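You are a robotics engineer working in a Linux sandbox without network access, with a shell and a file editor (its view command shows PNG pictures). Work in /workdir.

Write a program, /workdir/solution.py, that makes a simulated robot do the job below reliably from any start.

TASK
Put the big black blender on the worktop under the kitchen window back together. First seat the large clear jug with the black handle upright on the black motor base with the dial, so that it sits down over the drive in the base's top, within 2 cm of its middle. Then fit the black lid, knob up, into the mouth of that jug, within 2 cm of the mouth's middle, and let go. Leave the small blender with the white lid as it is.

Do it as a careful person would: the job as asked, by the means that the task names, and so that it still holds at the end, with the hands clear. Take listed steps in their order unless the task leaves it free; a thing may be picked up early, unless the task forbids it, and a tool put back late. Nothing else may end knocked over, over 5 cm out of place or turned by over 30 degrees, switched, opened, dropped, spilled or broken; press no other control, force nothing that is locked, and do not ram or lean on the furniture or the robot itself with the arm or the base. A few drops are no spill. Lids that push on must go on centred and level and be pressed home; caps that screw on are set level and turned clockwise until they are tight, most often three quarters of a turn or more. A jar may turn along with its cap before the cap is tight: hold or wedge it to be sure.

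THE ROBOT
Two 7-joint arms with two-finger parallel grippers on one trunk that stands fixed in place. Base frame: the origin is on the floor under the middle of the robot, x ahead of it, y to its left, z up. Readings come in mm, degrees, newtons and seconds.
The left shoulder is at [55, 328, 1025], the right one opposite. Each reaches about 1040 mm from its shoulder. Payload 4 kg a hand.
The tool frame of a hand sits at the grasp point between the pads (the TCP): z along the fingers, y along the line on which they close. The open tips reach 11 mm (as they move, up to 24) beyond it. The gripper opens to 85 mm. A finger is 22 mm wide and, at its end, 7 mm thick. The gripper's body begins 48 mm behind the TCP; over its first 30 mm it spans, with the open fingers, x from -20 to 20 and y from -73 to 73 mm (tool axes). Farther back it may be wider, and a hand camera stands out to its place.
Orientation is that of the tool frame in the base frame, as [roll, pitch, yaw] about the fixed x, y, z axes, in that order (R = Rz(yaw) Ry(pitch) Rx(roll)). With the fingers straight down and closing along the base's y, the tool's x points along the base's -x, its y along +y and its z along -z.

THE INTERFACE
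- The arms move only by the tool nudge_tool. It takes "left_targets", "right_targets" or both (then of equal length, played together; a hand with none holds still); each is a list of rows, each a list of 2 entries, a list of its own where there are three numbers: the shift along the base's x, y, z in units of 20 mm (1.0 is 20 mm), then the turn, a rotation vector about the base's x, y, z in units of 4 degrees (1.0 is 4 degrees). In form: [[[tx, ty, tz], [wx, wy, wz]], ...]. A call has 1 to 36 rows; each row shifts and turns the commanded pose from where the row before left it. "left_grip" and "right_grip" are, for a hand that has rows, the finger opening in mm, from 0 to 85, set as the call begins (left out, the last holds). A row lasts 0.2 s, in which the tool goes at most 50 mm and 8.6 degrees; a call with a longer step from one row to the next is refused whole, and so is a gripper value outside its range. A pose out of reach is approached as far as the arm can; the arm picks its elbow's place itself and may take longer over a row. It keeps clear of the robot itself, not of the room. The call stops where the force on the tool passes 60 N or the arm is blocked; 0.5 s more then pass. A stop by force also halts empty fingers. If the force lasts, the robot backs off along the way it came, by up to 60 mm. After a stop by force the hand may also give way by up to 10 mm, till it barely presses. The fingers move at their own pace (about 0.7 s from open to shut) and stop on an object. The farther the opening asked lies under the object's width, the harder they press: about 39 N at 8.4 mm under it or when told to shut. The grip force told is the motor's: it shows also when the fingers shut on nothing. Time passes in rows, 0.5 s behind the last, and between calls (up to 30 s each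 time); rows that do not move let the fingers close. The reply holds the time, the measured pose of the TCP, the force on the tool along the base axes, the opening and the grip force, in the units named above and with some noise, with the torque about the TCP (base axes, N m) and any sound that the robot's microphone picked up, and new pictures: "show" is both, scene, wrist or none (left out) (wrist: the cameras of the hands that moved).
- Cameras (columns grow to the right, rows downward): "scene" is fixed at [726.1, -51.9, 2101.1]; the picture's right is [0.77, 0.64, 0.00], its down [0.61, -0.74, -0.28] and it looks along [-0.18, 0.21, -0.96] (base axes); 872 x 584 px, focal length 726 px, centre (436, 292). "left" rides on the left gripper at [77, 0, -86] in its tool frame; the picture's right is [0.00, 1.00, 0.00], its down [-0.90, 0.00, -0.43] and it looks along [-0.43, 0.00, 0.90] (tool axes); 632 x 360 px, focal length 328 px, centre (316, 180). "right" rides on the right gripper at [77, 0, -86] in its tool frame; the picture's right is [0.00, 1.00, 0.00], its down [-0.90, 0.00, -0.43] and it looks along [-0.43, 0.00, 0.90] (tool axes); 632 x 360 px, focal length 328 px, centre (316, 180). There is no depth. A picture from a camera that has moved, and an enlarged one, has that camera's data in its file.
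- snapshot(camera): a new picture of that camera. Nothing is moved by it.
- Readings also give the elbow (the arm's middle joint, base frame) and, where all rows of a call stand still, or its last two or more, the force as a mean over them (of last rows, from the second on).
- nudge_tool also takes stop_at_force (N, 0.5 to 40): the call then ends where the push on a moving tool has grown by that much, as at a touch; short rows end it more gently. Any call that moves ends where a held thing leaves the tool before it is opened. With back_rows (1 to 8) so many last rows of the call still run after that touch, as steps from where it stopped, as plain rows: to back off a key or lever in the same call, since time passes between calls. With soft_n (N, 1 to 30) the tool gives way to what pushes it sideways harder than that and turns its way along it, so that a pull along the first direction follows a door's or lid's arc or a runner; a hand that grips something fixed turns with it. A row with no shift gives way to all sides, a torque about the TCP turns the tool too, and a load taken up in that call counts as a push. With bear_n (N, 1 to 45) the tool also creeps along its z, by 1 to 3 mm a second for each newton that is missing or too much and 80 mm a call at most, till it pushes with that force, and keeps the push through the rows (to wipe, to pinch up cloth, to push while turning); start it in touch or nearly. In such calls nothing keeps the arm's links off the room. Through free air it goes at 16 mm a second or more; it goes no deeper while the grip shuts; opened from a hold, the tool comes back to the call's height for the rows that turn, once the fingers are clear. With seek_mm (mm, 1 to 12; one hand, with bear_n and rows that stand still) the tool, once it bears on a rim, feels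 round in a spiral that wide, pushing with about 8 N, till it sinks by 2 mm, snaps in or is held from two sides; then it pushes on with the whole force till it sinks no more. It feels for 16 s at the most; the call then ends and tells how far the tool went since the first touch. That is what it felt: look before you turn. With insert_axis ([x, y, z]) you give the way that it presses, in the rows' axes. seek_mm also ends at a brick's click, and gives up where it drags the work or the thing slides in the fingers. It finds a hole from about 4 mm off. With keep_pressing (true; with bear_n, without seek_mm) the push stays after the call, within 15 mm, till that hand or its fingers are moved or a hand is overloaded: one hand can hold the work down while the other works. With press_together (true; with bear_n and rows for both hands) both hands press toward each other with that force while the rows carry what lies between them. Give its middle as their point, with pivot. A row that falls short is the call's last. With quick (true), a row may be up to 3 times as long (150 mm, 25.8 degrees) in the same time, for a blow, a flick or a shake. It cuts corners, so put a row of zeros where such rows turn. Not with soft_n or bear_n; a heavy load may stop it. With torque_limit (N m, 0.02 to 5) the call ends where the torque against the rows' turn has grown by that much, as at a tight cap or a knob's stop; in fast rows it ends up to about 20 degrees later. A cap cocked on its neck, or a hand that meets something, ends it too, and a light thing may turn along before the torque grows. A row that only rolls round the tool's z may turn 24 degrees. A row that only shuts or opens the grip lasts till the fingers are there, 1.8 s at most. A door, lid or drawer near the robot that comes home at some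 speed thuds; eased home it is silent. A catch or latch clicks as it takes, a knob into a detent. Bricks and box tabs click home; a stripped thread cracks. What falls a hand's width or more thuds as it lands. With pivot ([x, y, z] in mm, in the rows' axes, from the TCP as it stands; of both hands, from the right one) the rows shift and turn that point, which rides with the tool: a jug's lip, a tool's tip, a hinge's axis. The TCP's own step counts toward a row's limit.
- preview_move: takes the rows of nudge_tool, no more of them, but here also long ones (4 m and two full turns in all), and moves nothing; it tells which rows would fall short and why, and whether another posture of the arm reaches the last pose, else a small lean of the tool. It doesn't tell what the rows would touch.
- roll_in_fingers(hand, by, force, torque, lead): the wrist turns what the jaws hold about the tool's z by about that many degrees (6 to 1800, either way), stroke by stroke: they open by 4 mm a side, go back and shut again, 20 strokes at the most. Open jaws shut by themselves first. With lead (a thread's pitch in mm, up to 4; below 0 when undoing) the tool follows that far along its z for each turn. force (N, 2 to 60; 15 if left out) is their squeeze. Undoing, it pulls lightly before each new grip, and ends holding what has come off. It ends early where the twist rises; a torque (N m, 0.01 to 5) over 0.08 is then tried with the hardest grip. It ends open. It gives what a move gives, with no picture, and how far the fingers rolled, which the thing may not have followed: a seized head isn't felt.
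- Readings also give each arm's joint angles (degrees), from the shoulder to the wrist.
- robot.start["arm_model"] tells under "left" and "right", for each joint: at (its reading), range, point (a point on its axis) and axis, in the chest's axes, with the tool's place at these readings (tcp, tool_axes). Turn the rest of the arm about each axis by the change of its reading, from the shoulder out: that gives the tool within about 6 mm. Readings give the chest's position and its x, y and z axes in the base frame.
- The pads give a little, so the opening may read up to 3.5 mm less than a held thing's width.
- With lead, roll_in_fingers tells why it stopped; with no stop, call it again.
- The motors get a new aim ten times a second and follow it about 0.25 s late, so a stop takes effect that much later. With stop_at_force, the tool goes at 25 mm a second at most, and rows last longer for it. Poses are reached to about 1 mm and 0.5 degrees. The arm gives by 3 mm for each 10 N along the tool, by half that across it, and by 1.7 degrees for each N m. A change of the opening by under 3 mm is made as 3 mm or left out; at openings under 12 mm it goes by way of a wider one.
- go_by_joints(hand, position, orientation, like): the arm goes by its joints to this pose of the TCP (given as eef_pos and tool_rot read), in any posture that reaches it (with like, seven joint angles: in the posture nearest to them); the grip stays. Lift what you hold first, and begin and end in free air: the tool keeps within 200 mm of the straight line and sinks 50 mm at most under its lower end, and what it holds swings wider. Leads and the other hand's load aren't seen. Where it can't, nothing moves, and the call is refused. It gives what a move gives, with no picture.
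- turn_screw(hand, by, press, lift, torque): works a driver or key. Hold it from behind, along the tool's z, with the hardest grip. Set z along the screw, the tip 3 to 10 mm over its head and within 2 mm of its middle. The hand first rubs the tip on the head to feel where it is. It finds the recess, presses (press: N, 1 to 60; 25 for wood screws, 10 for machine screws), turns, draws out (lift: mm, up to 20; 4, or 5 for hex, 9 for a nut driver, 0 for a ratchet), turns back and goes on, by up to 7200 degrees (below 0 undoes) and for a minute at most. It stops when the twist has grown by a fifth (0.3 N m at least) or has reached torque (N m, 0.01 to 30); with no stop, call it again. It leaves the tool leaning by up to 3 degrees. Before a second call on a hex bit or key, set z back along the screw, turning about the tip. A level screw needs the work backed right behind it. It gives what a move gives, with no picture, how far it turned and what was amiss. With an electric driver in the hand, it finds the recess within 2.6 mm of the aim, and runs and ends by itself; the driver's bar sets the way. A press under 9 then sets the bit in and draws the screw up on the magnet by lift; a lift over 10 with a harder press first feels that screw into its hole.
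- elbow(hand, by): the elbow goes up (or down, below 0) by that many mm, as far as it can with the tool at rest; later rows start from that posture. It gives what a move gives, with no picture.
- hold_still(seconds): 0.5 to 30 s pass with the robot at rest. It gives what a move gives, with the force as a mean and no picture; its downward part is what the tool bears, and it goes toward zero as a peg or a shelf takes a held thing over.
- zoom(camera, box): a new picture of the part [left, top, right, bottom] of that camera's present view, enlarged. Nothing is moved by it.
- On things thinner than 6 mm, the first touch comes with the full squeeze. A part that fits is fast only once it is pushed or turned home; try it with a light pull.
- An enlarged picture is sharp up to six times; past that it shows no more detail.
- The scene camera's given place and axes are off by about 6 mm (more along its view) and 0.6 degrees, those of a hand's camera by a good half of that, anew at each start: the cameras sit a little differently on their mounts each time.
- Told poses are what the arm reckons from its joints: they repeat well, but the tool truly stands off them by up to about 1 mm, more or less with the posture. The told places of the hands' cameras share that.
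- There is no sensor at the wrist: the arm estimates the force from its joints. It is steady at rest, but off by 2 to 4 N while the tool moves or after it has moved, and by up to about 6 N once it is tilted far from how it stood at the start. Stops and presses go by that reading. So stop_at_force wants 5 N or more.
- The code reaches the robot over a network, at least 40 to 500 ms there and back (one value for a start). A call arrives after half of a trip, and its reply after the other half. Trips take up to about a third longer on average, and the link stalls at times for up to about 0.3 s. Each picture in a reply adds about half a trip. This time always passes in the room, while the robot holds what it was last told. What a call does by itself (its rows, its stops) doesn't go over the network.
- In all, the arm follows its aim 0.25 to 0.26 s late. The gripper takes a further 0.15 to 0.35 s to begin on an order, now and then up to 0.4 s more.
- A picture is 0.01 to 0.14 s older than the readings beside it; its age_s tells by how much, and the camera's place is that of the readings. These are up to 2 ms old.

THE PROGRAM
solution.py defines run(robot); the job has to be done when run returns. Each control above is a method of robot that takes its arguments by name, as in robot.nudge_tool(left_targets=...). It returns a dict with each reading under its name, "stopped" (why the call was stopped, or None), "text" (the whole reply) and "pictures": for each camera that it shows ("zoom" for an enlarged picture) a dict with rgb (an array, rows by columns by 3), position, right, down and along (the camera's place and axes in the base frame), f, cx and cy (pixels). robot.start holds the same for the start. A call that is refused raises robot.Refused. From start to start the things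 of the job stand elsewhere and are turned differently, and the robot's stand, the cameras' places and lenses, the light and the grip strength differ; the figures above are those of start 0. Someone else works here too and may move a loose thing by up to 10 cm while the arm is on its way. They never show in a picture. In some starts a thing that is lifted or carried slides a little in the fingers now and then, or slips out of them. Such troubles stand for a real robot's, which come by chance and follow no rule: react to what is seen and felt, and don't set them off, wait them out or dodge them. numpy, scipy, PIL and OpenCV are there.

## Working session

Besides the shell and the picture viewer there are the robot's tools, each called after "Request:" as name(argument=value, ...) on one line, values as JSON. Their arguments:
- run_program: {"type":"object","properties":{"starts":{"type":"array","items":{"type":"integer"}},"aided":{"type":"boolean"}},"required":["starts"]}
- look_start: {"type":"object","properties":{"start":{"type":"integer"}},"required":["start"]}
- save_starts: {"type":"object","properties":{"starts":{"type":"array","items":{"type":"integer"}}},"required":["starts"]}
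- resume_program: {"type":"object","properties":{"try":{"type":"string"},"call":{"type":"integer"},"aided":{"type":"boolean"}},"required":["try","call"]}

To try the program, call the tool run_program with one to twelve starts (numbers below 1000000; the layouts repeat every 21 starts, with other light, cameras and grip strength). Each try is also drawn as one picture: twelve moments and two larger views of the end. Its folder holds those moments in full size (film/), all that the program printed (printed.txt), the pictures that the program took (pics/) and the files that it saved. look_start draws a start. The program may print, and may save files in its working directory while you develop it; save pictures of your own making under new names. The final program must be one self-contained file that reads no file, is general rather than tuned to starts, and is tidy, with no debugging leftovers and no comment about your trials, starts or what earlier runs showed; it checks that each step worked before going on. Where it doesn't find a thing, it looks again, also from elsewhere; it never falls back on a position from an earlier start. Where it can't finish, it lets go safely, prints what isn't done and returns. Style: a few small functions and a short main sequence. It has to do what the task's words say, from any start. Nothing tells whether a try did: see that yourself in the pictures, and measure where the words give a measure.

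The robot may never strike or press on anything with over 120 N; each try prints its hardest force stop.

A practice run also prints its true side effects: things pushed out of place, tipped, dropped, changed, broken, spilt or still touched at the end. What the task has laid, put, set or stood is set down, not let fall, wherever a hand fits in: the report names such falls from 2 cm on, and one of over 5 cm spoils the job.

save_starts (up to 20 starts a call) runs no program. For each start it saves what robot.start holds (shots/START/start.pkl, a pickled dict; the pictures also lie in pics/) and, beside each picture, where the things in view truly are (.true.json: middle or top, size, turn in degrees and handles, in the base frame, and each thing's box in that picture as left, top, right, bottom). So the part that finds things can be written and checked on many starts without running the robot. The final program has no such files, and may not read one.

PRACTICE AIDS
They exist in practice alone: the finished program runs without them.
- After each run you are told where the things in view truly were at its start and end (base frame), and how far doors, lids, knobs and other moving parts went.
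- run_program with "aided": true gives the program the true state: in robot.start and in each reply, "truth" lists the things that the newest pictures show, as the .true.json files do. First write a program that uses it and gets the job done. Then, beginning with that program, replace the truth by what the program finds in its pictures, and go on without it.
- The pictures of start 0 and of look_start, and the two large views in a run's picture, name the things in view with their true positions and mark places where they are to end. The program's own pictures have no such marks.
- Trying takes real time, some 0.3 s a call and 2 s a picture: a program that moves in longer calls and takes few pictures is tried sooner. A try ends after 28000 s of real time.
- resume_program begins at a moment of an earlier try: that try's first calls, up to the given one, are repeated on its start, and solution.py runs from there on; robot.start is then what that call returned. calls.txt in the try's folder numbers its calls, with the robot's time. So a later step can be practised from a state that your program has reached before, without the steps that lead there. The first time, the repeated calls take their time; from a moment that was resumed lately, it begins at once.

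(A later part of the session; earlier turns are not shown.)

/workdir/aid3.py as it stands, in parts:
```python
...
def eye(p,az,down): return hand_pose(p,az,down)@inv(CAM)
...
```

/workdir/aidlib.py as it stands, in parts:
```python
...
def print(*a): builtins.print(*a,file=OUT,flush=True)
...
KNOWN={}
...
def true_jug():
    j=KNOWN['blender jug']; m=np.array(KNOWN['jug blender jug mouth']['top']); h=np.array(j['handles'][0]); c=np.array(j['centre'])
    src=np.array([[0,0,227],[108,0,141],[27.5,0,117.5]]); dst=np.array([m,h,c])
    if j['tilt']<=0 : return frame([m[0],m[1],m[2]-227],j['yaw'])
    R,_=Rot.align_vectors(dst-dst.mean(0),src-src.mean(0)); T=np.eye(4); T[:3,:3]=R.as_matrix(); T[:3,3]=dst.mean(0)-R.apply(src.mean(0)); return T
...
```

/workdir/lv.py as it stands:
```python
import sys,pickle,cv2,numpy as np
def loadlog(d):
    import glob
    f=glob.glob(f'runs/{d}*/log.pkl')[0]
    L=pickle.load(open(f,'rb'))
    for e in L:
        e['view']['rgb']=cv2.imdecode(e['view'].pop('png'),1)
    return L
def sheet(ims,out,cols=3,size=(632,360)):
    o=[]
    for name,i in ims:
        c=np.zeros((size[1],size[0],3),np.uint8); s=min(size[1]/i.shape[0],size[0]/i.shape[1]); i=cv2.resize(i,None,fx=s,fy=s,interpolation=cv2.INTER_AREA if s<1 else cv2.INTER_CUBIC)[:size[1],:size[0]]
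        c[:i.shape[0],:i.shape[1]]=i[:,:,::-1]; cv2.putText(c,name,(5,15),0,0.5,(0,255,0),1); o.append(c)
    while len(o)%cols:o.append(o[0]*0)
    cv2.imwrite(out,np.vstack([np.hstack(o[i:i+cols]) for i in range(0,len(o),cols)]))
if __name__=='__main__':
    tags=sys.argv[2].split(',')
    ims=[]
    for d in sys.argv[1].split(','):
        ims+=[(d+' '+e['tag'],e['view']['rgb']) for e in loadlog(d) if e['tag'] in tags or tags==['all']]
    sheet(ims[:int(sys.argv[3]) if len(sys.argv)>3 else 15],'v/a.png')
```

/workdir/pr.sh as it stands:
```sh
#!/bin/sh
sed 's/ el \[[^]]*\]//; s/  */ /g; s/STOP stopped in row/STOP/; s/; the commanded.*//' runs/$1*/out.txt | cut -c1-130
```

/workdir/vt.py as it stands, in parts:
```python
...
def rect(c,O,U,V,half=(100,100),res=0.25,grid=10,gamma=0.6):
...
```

```bash
cd /workdir && sh pr.sh 018_start2 | grep -v '^ *$' | head -48
```

```text
 1.8 l err 0.9 0.1 [ 269. 443. 1200.] q [ -20 -10 6 87 1 103 -153] F [-1.1, 0.4, -0.9] w 85.1
 3.4 r err 0.6 0.3 [ 270. -336. 1200.] q [ -85 -25 -42 88 -18 110 -140] F [0.1, 0.9, 0.2] w 85.1
 12.7 l swing [ 330. 330. 1330.] q [ 0 -41 0 104 0 57 0] F [-0.8, -1.4, 1.0] w 85.1
 20.0 r swing [ 300. -120. 1250.] q [ 38 -40 -7 124 10 32 -16] F [-2.3, -0.6, 1.5] w 85.1
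 24.6 r err 0.7 0.4 [ 280. -480. 1279.] q [ 29 -61 21 113 28 59 -5] F [-2.4, 1.9, 0.0] w 85.1
 TRUE blender jug [436.0, 271.0, 1043.0] yaw -90.0 tilt 0 [925.0, 1160.0] [436.0, 298.0, 1152.0]
down 16
 28.8 l far err 0.8 0.7 [ 330. 180. 1253.] q [ 1 -25 -48 103 34 72 37] F [-1.6, 0.3, 2.7] w 44.5
 31.5 l pre err 0.8 0.6 [ 353. 194. 1175.] q [-10 -34 -56 127 46 45 15] F [-2.4, -0.6, 3.1] w 44.5
 34.1 l near err 0.8 0.2 [ 396. 206. 1151.] q [-30 -42 -60 138 65 19 -6] F [-3.8, -2.4, 3.4] w 44.5
 37.9 l at err 0.2 0.3 [ 434. 212. 1141.] q [-49 -49 -60 138 72 -1 -12] F [-2.0, -1.4, 1.5] w 44.5
 TRUE blender jug [436.0, 271.0, 1043.0] yaw -90.0 tilt 0 [925.0, 1160.0] [436.0, 298.0, 1152.0]
 41.8 l grip [ 434. 212. 1141.] q [-49 -49 -60 138 73 -1 -11] F [-1.5, 0.5, 0.5] w 19.8
 TRUE blender jug [437.0, 268.0, 1045.0] yaw -89.0 tilt 2 [925.0, 1165.0] [436.0, 298.0, 1154.0]
 44.7 l lift err 0.7 1.2 [ 434. 211. 1162.] q [-41 -42 -60 136 74 10 -11] F [-2.8, 0.2, -2.6] w 19.5
 HELD [-0.1 -1.1 0.8] [-0.5 0.1 0. ]
 48.2 l up err 2.0 0.2 [ 433. 213. 1321.] q [ -5 -27 -38 112 53 43 32] F [-1.3, -1.1, -4.3] w 19.5
 HELD [-0.1 -1.3 0.7] [-0.3 0.3 -0. ]
 51.3 l lane err 1.4 0.3 [ 437. 299. 1403.] q [ 10 -28 -13 102 45 44 56] F [-2.5, -1.8, -3.7] w 19.5
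 HELD [-0.2 -1.4 0.4] [-0.5 0. 0.5]
 55.7 l high err 0.6 0.0 [ 687. 299. 1402.] q [ 4 4 -12 80 54 32 51] F [-2.5, -0.3, -3.9] w 19.5
 HELD [-0.2 -1.4 0.4] [-0.8 0.2 -0.2]
 61.1 r err 0.2 0.6 [ 330. 50. 1150.] q [-26 -38 -72 138 3 -22 -39] F [-1.7, -0.2, 1.2] w 0.0
 68.8 r observe err 1.5 0.3 [ 519. 381. 1087.] q [ -95 -60 -146 74 -59 -41 20] F [-3.5, 0.9, 0.4] w 0.0
 75.0 l err 2.3 0.5 [ 686. 298. 1328.] q [ 6 5 -9 93 74 27 28] F [-2.9, 0.0, -3.6] w 19.5
 HELD [ 0.1 -1.6 0.4] [-0.4 0.2 0.1]
 77.8 l err 1.2 0.5 [ 677. 304. 1308.] q [ 6 4 -9 98 81 26 21] F [-2.3, 0.0, -2.5] w 19.5
 80.1 l hover err 2.8 0.5 [ 677. 340. 1308.] q [ 3 2 -6 99 82 19 21] F [-1.3, -1.0, -3.5] w 19.5
 HELD [-0.2 -1.9 0.4] [-0.4 -0.3 0.9]
 84.9 l err 1.1 0.1 [ 677. 339. 1304.] q [ 3 3 -6 100 85 19 18] F [-1.9, -0.6, -2.5] w 19.5
STOP 7 (left hand): the force on the tool changed by as much as was asked
 87.2 l down err 7.6 0.2 [ 677. 339. 1292.] q [ 3 3 -5 102 91 19 12] F [-1.0, 0.5, 0.2] w 19.5
 TRUE blender jug [680.0, 398.0, 1198.0] yaw -90.0 tilt 0 [1080.0, 1316.0] [680.0, 425.0, 1308.0]
 91.8 l grip [ 677. 339. 1291.] q [ 3 3 -5 102 92 19 11] F [-2.0, 0.4, 2.4] w 43.5
 93.8 l err 0.5 0.1 [ 629. 330. 1303.] q [ 4 -4 -7 106 84 21 18] F [-0.6, -1.8, 1.4] w 43.5
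 TRUE blender jug [680.0, 398.0, 1198.0] yaw -90.0 tilt 0 [1080.0, 1315.0] [680.0, 426.0, 1307.0]
 99.2 r err 0.8 0.3 [ 329. 50. 1150.] q [ -67 -2 -144 139 -56 -52 32] F [-2.8, 1.1, 1.8] w 0.0
106.3 r err 0.5 0.2 [ 280. -480. 1280.] q [ 5 -52 30 113 -2 53 28] F [-1.3, 2.0, 0.3] w 0.0
107.8 l err 0.8 0.1 [ 580. 321. 1355.] q [ 9 -11 -6 102 62 28 41] F [-1.0, -0.9, 2.3] w 59.5
113.8 l err 1.9 0.5 [ 531. 317. 1371.] q [ 8 3 -30 77 65 84 -76] F [-2.5, -0.8, 3.8] w 59.5
117.1 l err 1.3 0.3 [ 370. 364. 1279.] q [ 15 -32 -6 108 34 62 -46] F [-1.9, -0.1, 3.2] w 59.5
plan [ 2. 35. 56. 55. 274.5 709.6]
 TRUE blender lid [450.0, 488.0, 946.0] yaw 89.0 tilt 0 [925.0, 967.0] 
120.6 l over err 1.1 0.4 [ 448. 486. 1166.] q [ -9 -7 -18 115 57 58 -90] F [-2.5, 0.0, 3.0] w 59.5
123.5 l pre err 1.0 0.4 [ 429. 457. 1058.] q [ -5 2 -25 131 71 58 -122] F [-2.8, -0.8, 2.4] w 59.5
126.4 l err 1.4 0.2 [447. 486. 990.] q [ -6 13 -21 137 89 54 -142] F [-2.6, -1.0, 2.2] w 59.5
129.4 l at err 0.9 0.2 [448. 484. 965.] q [ -5 18 -21 139 94 56 -150] F [-1.9, 0.6, 3.2] w 59.5
133.2 l grip [448. 485. 965.] q [ -5 18 -21 139 94 56 -150] F [-2.4, 0.7, 3.5] w 36.5
```

```bash
cd /workdir && python3 - <<'E'
from lv import *
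L=loadlog('018_start14')
want=[('jugfar','left'),('jugpre','left'),('jugnear','left'),('jugshut','left'),('jughigh','left'),('high','right'),('beside','right'),('hover','right'),('hoverzoom','right'),('scenezoom','scene'),('free','right'),('freezoom','right'),('seat0','left'),('seat1','left'),('lidfront','left')]
sheet([(t,[e for e in L if e['tag']==t and e['cam']==c][0]['view']['rgb']) for t,c in want],'v/a.png')
E
```

```text
(no output)
```

View /workdir/v/a.png

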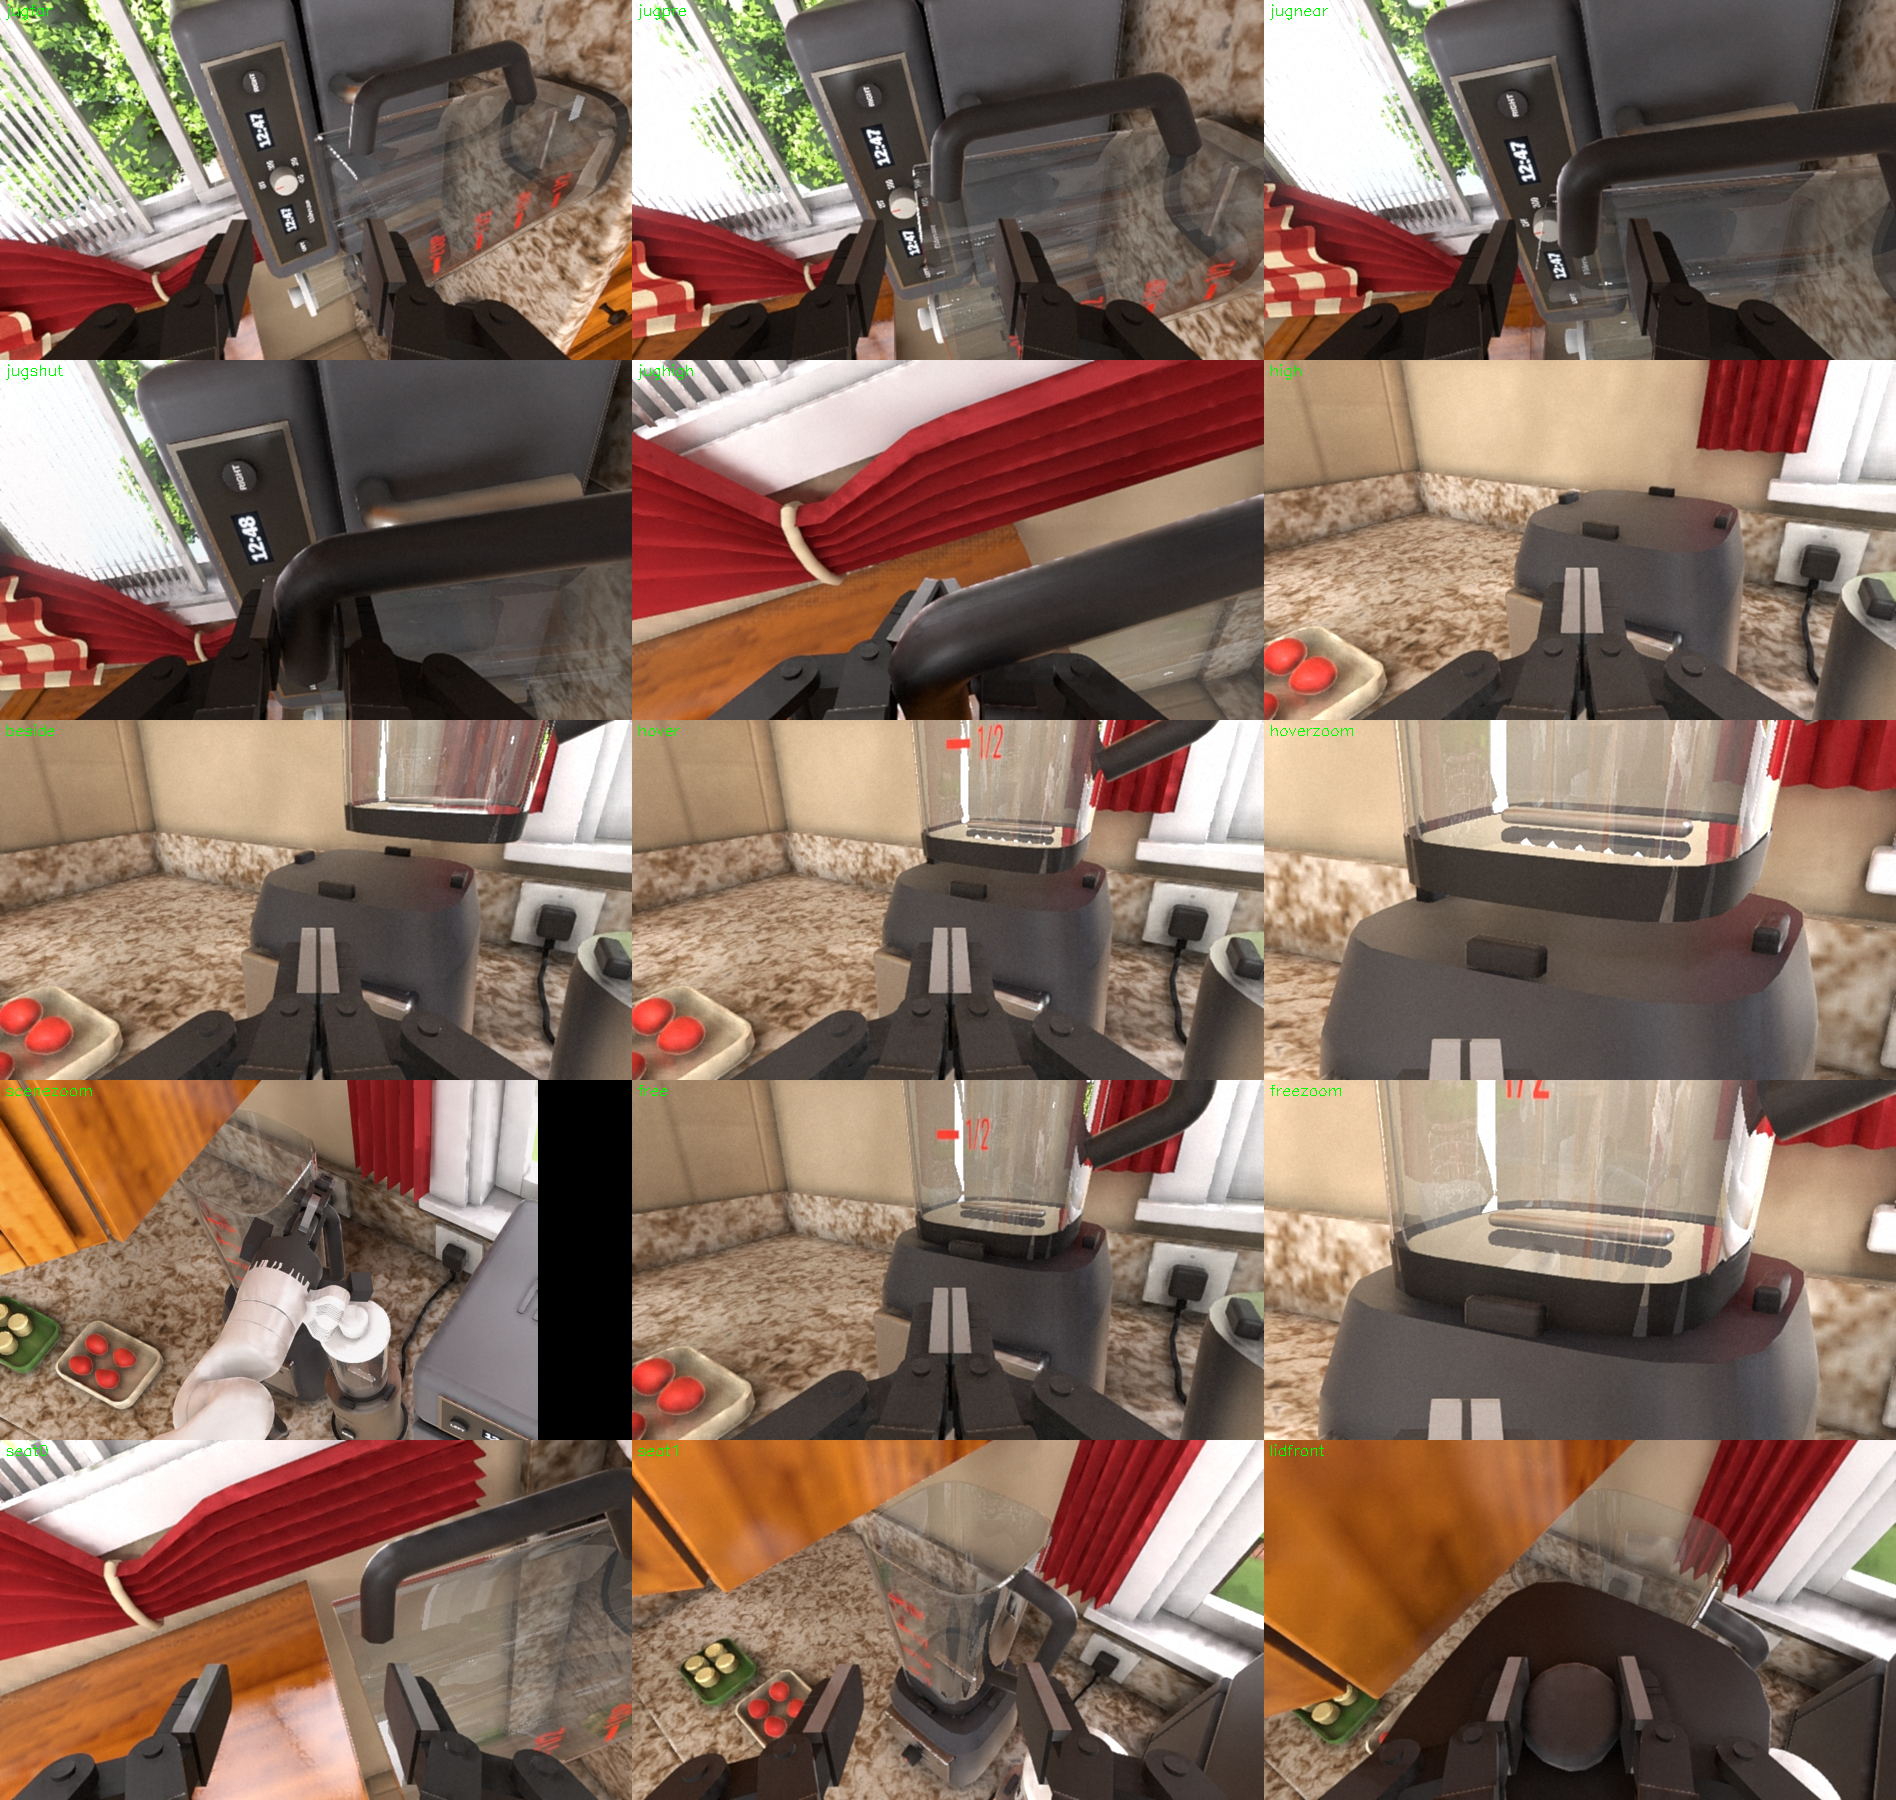

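```bash
cd /workdir && cat > vis.py <<'E'
import cv2
import numpy as np
from scipy.spatial.transform import Rotation as Rot
inv = np.linalg.inv

def frame(p=(0, 0, 0), yaw=0, pitch=0, roll=0):
    T = np.eye(4)
    T[:3, :3] = Rot.from_euler('xyz', [roll, pitch, yaw], degrees=True).as_matrix()
    T[:3, 3] = p
    return T

def apply(T, points):
    return points @ T[:3, :3].T + T[:3, 3]

def nudge(x):
    return frame(x[:3], x[5], x[4], x[3])

def loft(profile, power=4, sides=32):
    a = np.arange(sides) * 2 * np.pi / sides
    ring = np.stack([np.sign(c) * np.abs(c) ** (2 / power) for c in (np.cos(a), np.sin(a))], 1)
    return np.array([np.c_[ring * half, np.full(sides, z)] for half, z in profile])

def tube(path, radius, sides=12):
    path = np.array([[r, 0, z] for r, z in path], float)
    along = np.diff(path, axis=0); along /= np.linalg.norm(along, axis=1)[:, None]
    along = np.r_[along[:1], along[:-1] + along[1:], along[-1:]]
    across = np.cross(along, [0, 1, 0]); across /= np.linalg.norm(across, axis=1)[:, None]
    a = np.arange(sides)[:, None] * 2 * np.pi / sides
    return path[:, None] + radius * (np.cos(a) * [0, 1, 0] + np.sin(a) * across[:, None])

def block(centre, half):
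    x, y, z = half
    ring = np.array([[x, y], [-x, y], [-x, -y], [x, -y]], float)
    return np.array([np.c_[ring * k, np.full(4, h)] for k, h in ((0, -z), (1, -z), (1, z), (0, z))]) + centre

def contour(part, eye):
    nxt = np.roll(part, -1, 1)
    normal = np.cross(nxt[1:] - part[:-1], part[1:] - nxt[:-1])
    front = (np.sum(normal * (eye - part[:-1]), 2) > 0).astype(int)
    rings = np.diff(front, axis=0, prepend=0, append=0)
    seams = np.roll(front, 1, 1) - front
    return np.concatenate([np.stack([a[s == k], b[s == k]][::k], 1) for k in (1, -1)
                           for s, a, b in ((rings, part, nxt), (seams, part[:-1], part[1:]))])

class View:
    def __init__(self, picture, fix=np.eye(4)):
        self.rgb = picture['rgb']
        self.grey = cv2.GaussianBlur(self.rgb.max(2).astype(np.float32), (0, 0), 0.7)
        T = np.eye(4)
        T[:3] = np.array([picture[k] for k in ('right', 'down', 'along', 'position')]).T
        self.pose = T @ fix
        self.f, self.centre = picture['f'], np.array([picture['cx'], picture['cy']]) - 0.5
        self.free = np.ones(self.grey.shape, np.uint8)
    def project(self, points, T=np.eye(4)):
        p = apply(inv(self.pose) @ T, points)
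        return self.centre + self.f * p[..., :2] / np.maximum(p[..., 2:], 1)
    def sample(self, image, uv):
        flat = np.float32(uv).reshape(len(uv), -1, 2)
        return cv2.remap(image, flat, None, cv2.INTER_LINEAR).reshape(uv.shape[:-1])
E
cat > rectv.py <<'E'
import sys
from lv import *
from vt import rect
from aidlib import frame
def tj(e):
    import aidlib
    aidlib.KNOWN.clear(); aidlib.KNOWN.update(e['known']); return aidlib.true_jug()
if __name__=='__main__':
    ims=[]
    for d,t in [('018_start14','jugpre'),('018_start2','jugpre'),('017','p')]:
        e=[e for e in loadlog(d) if e['tag']==t][0]; J=tj(e)
        ims.append(rect(e['view'],(J@[100,0,150,1])[:3],J[:3,0],-J[:3,2],(60,110),0.25,10,0.5))
    cv2.imwrite('v/a.png',np.hstack(ims))
E
python3 rectv.py
```

```text
(no output)
```

View /workdir/v/a.png

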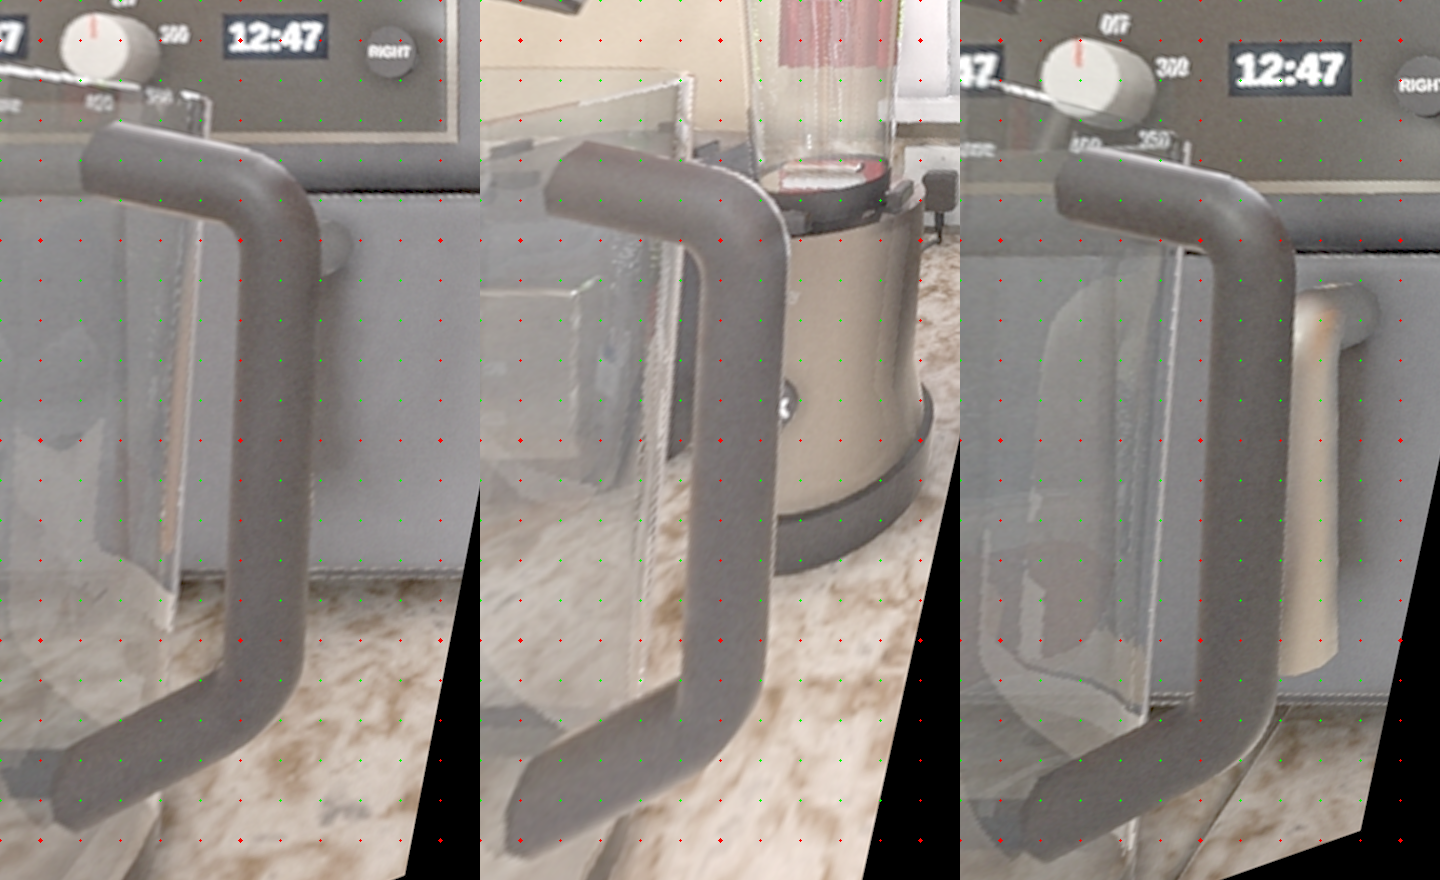

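```bash
cd /workdir && cat >> vis.py <<'E'

def cover(view, parts, T, mask):
    for part in parts:
        uv = np.int32(view.project(part, T).clip(-4000, 4000) * 8)
        for a, b in zip(uv, uv[1:]):
            cv2.fillConvexPoly(mask, cv2.convexHull(np.r_[a, b]), 0, shift=3)
    return mask

def outline(view, parts, T, spacing=4):
    eye = (inv(T) @ view.pose)[:3, 3]
    edges = np.concatenate([contour(part, eye) for part in parts])
    ends = view.project(edges, T)
    step = ends[:, 1] - ends[:, 0]
    length = np.linalg.norm(step, axis=1).clip(1e-6, 700)
    at = np.arange(spacing / 2, length.sum(), spacing)
    i = np.searchsorted(length.cumsum(), at)
    share = (length.cumsum()[i] - at) / length[i]
    points = edges[i, 1] + share[:, None] * (edges[i, 0] - edges[i, 1])
    return points, step[i, ::-1] * [-1, 1] / length[i, None]

def visible(view, parts, T, spacing=4):
    points, out = outline(view, parts, T, spacing)
    uv = view.project(points, T)
    clear = view.sample(cover(view, parts, T, np.ones_like(view.free)), uv + 2.5 * out) * view.sample(view.free, uv) > 0
    return points[clear], out[clear]

def find_edges(view, uv, out, span):
    s = np.arange(-span - 3, span + 3.1, 0.5)
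    g = view.sample(view.grey, uv[:, None] + s[:, None] * out[:, None])
    rise = g[:, 7:-5] - g[:, 5:-7]
    score = rise / (g[:, :-12] + 15) * np.exp(-0.5 * (s[6:-6] / span) ** 2)
    k = score.argmax(1) + 6
    row = np.arange(len(uv))[:, None]
    near = k[:, None] + np.arange(-3, 4)
    w = np.maximum(g[row, near + 1] - g[row, near - 1], 0) ** 2 + 1e-6
    return (w * s[near]).sum(1) / w.sum(1), score.max(1)
E
cat > shapes.py <<'E'
from vis import *
P0=dict(handle=[65,216,96,208.5,106,202,110,191,107,95,104,84,96,77,57,57,9.5],collar=[55.3,56.2,14,4],
 lid=[70,8,70,20,4],knob=[15,22,18,42],base=[90,-150,90,-80,86,-40,70,0,4],lug=[63,4,12,8])
def build(P,sides=32):
    h=P['handle']; c=P['collar']; l=P['lid']; k=P['knob']; b=P['base']; g=P['lug']
    handle=tube(np.reshape(h[:-1],(-1,2)),h[-1])
    collar=loft([(c[0],0),(c[1],c[2])],c[3],sides)
    plate=loft([(0,l[1]),(l[0],l[1]),(l[2],l[3]),(0,l[3])],l[4],sides)
    knob=loft([(k[0],k[1]),(k[2],k[3]),(0,k[3])],2,16)
    body=loft(list(np.reshape(b[:-1],(-1,2)))+[(0,0)],b[-1],sides)
    lugs=[apply(frame(yaw=a),block([g[0],0,g[3]/2],[g[1],g[2],g[3]/2])) for a in (0,90,180,270)]
    return dict(jug=[handle,collar],lid=[plate,knob],base=[body]+lugs)
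def finger_mask(view,tool,width):
    for s in (1,-1):
        y=width/2; tip=24-13*(width/85)**2
        for pts in ([[x,s*yy,z] for x in(-13,13) for yy,z in((y-2,tip+2),(y+11,tip+2),(y+18,tip-38),(y-2,-55),(y+22,-55))],
                    [[x,s*yy,z] for x in(-22,22) for yy,z in((y-2,tip-42),(y+30,tip-42),(0,-60),(80,-55))]):
            cv2.fillConvexPoly(view.free,cv2.convexHull(np.int32(view.project(np.array(pts,float),tool))),0)
def overlay(view,items,scale=1,gamma=.6,span=0):
    im=(255*(view.rgb/255.)**gamma).astype(np.uint8); im[view.free==0]//=np.array([1,2,1],np.uint8)
    im=cv2.resize(im,None,fx=scale,fy=scale,interpolation=cv2.INTER_CUBIC)
    for parts,T in items:
        p,o=visible(view,parts,T)
        if not len(p): continue
        uv=view.project(p,T)
        for q,n in zip(uv,o):
            a=((q+.5)*scale-.5)*8; cv2.circle(im,tuple(np.int32(a)),8,(0,255,0),-1,cv2.LINE_AA,3)
        if span:
            d,s=find_edges(view,uv,o,span)
            for q,ss in zip(uv+d[:,None]*o,s):
                if ss>.04: cv2.circle(im,tuple(np.int32(((q+.5)*scale-.5)*8)),6,(255,0,0),-1,cv2.LINE_AA,3)
    return im
def truth_pose(e,name):
    K=e['known']
    if name=='jug':
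        j=K['blender jug']; m=K['jug blender jug mouth']['top']
        src=np.array([[0,0,227],[108,0,141],[27.5,0,117.5]]); dst=np.array([m,j['handles'][0],j['centre']])
        if j['tilt']<=0: return frame([m[0],m[1],m[2]-227],j['yaw'])
        R,_=Rot.align_vectors(dst-dst.mean(0),src-src.mean(0)); T=np.eye(4); T[:3,:3]=R.as_matrix(); T[:3,3]=dst.mean(0)-R.apply(src.mean(0)); return T
    if name=='lid': l=K['blender lid']; return frame(np.array(l['centre'])-[0,0,21],l['yaw'])
    b=K['jug blender base']; return frame(b['top'],b['yaw'])
E
cat > t3.py <<'E'
from lv import *
from shapes import *
L=loadlog('018_start14'); M=build(P0); ims=[]
for t,c in [('top','left'),('top','right'),('jugfar','left'),('high','right'),('beside','right'),('hoverzoom','right'),('seat1','left'),('lidpre','left'),('lidnear','left')]:
    e=[e for e in L if e['tag']==t and e['cam']==c][0]; v=View(e['view']); finger_mask(v,e['tool'],e['width'])
    ims.append((t,overlay(v,[(M[n],truth_pose(e,n)) for n in M])))
sheet(ims,'v/a.png')
E
python3 t3.py
```

```text
(no output)
```

View /workdir/v/a.png

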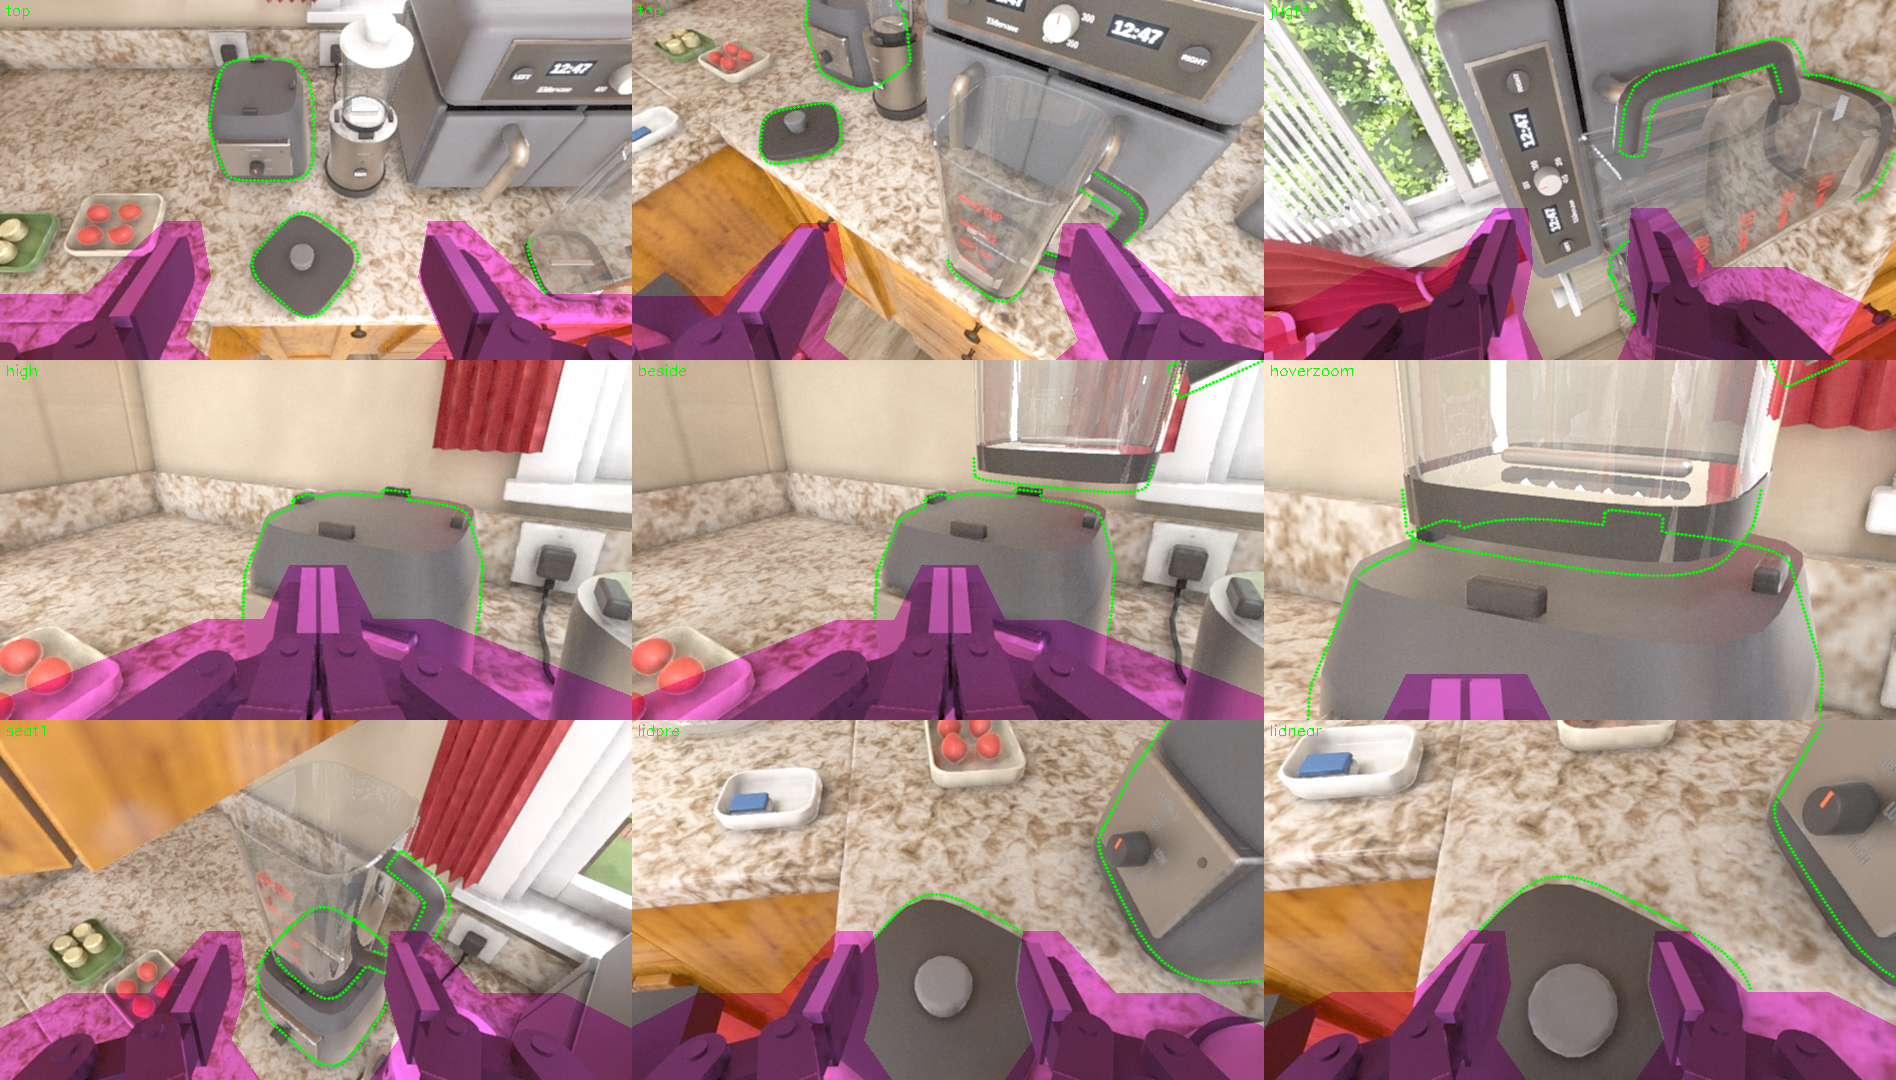

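```bash
cd /workdir && python3 - <<'E'
from lv import *
from shapes import *
ims=[]
for d,c,t in [('018_start14','left','top'),('018_start2','right','start'),('014_start19','left','top'),('014_start5','right','top'),('018_start14','left','lidpre'),('018_start2','right','high')]:
    e=[e for e in loadlog(d) if e['tag']==t and e['cam']==c][0]
    im=e['view']['rgb'][195:360,40:360]; im=(255*(im/255.)**.6).astype(np.uint8); print(e['view']['f'],e['width'])
    ims.append((d,im))
sheet(ims,'v/a.png',2,(960,495))
E
```

```text
327.5 85.3
327.5 None
327.5 85.1
327.5 85.0
327.5 60.8
327.5 0.0
```

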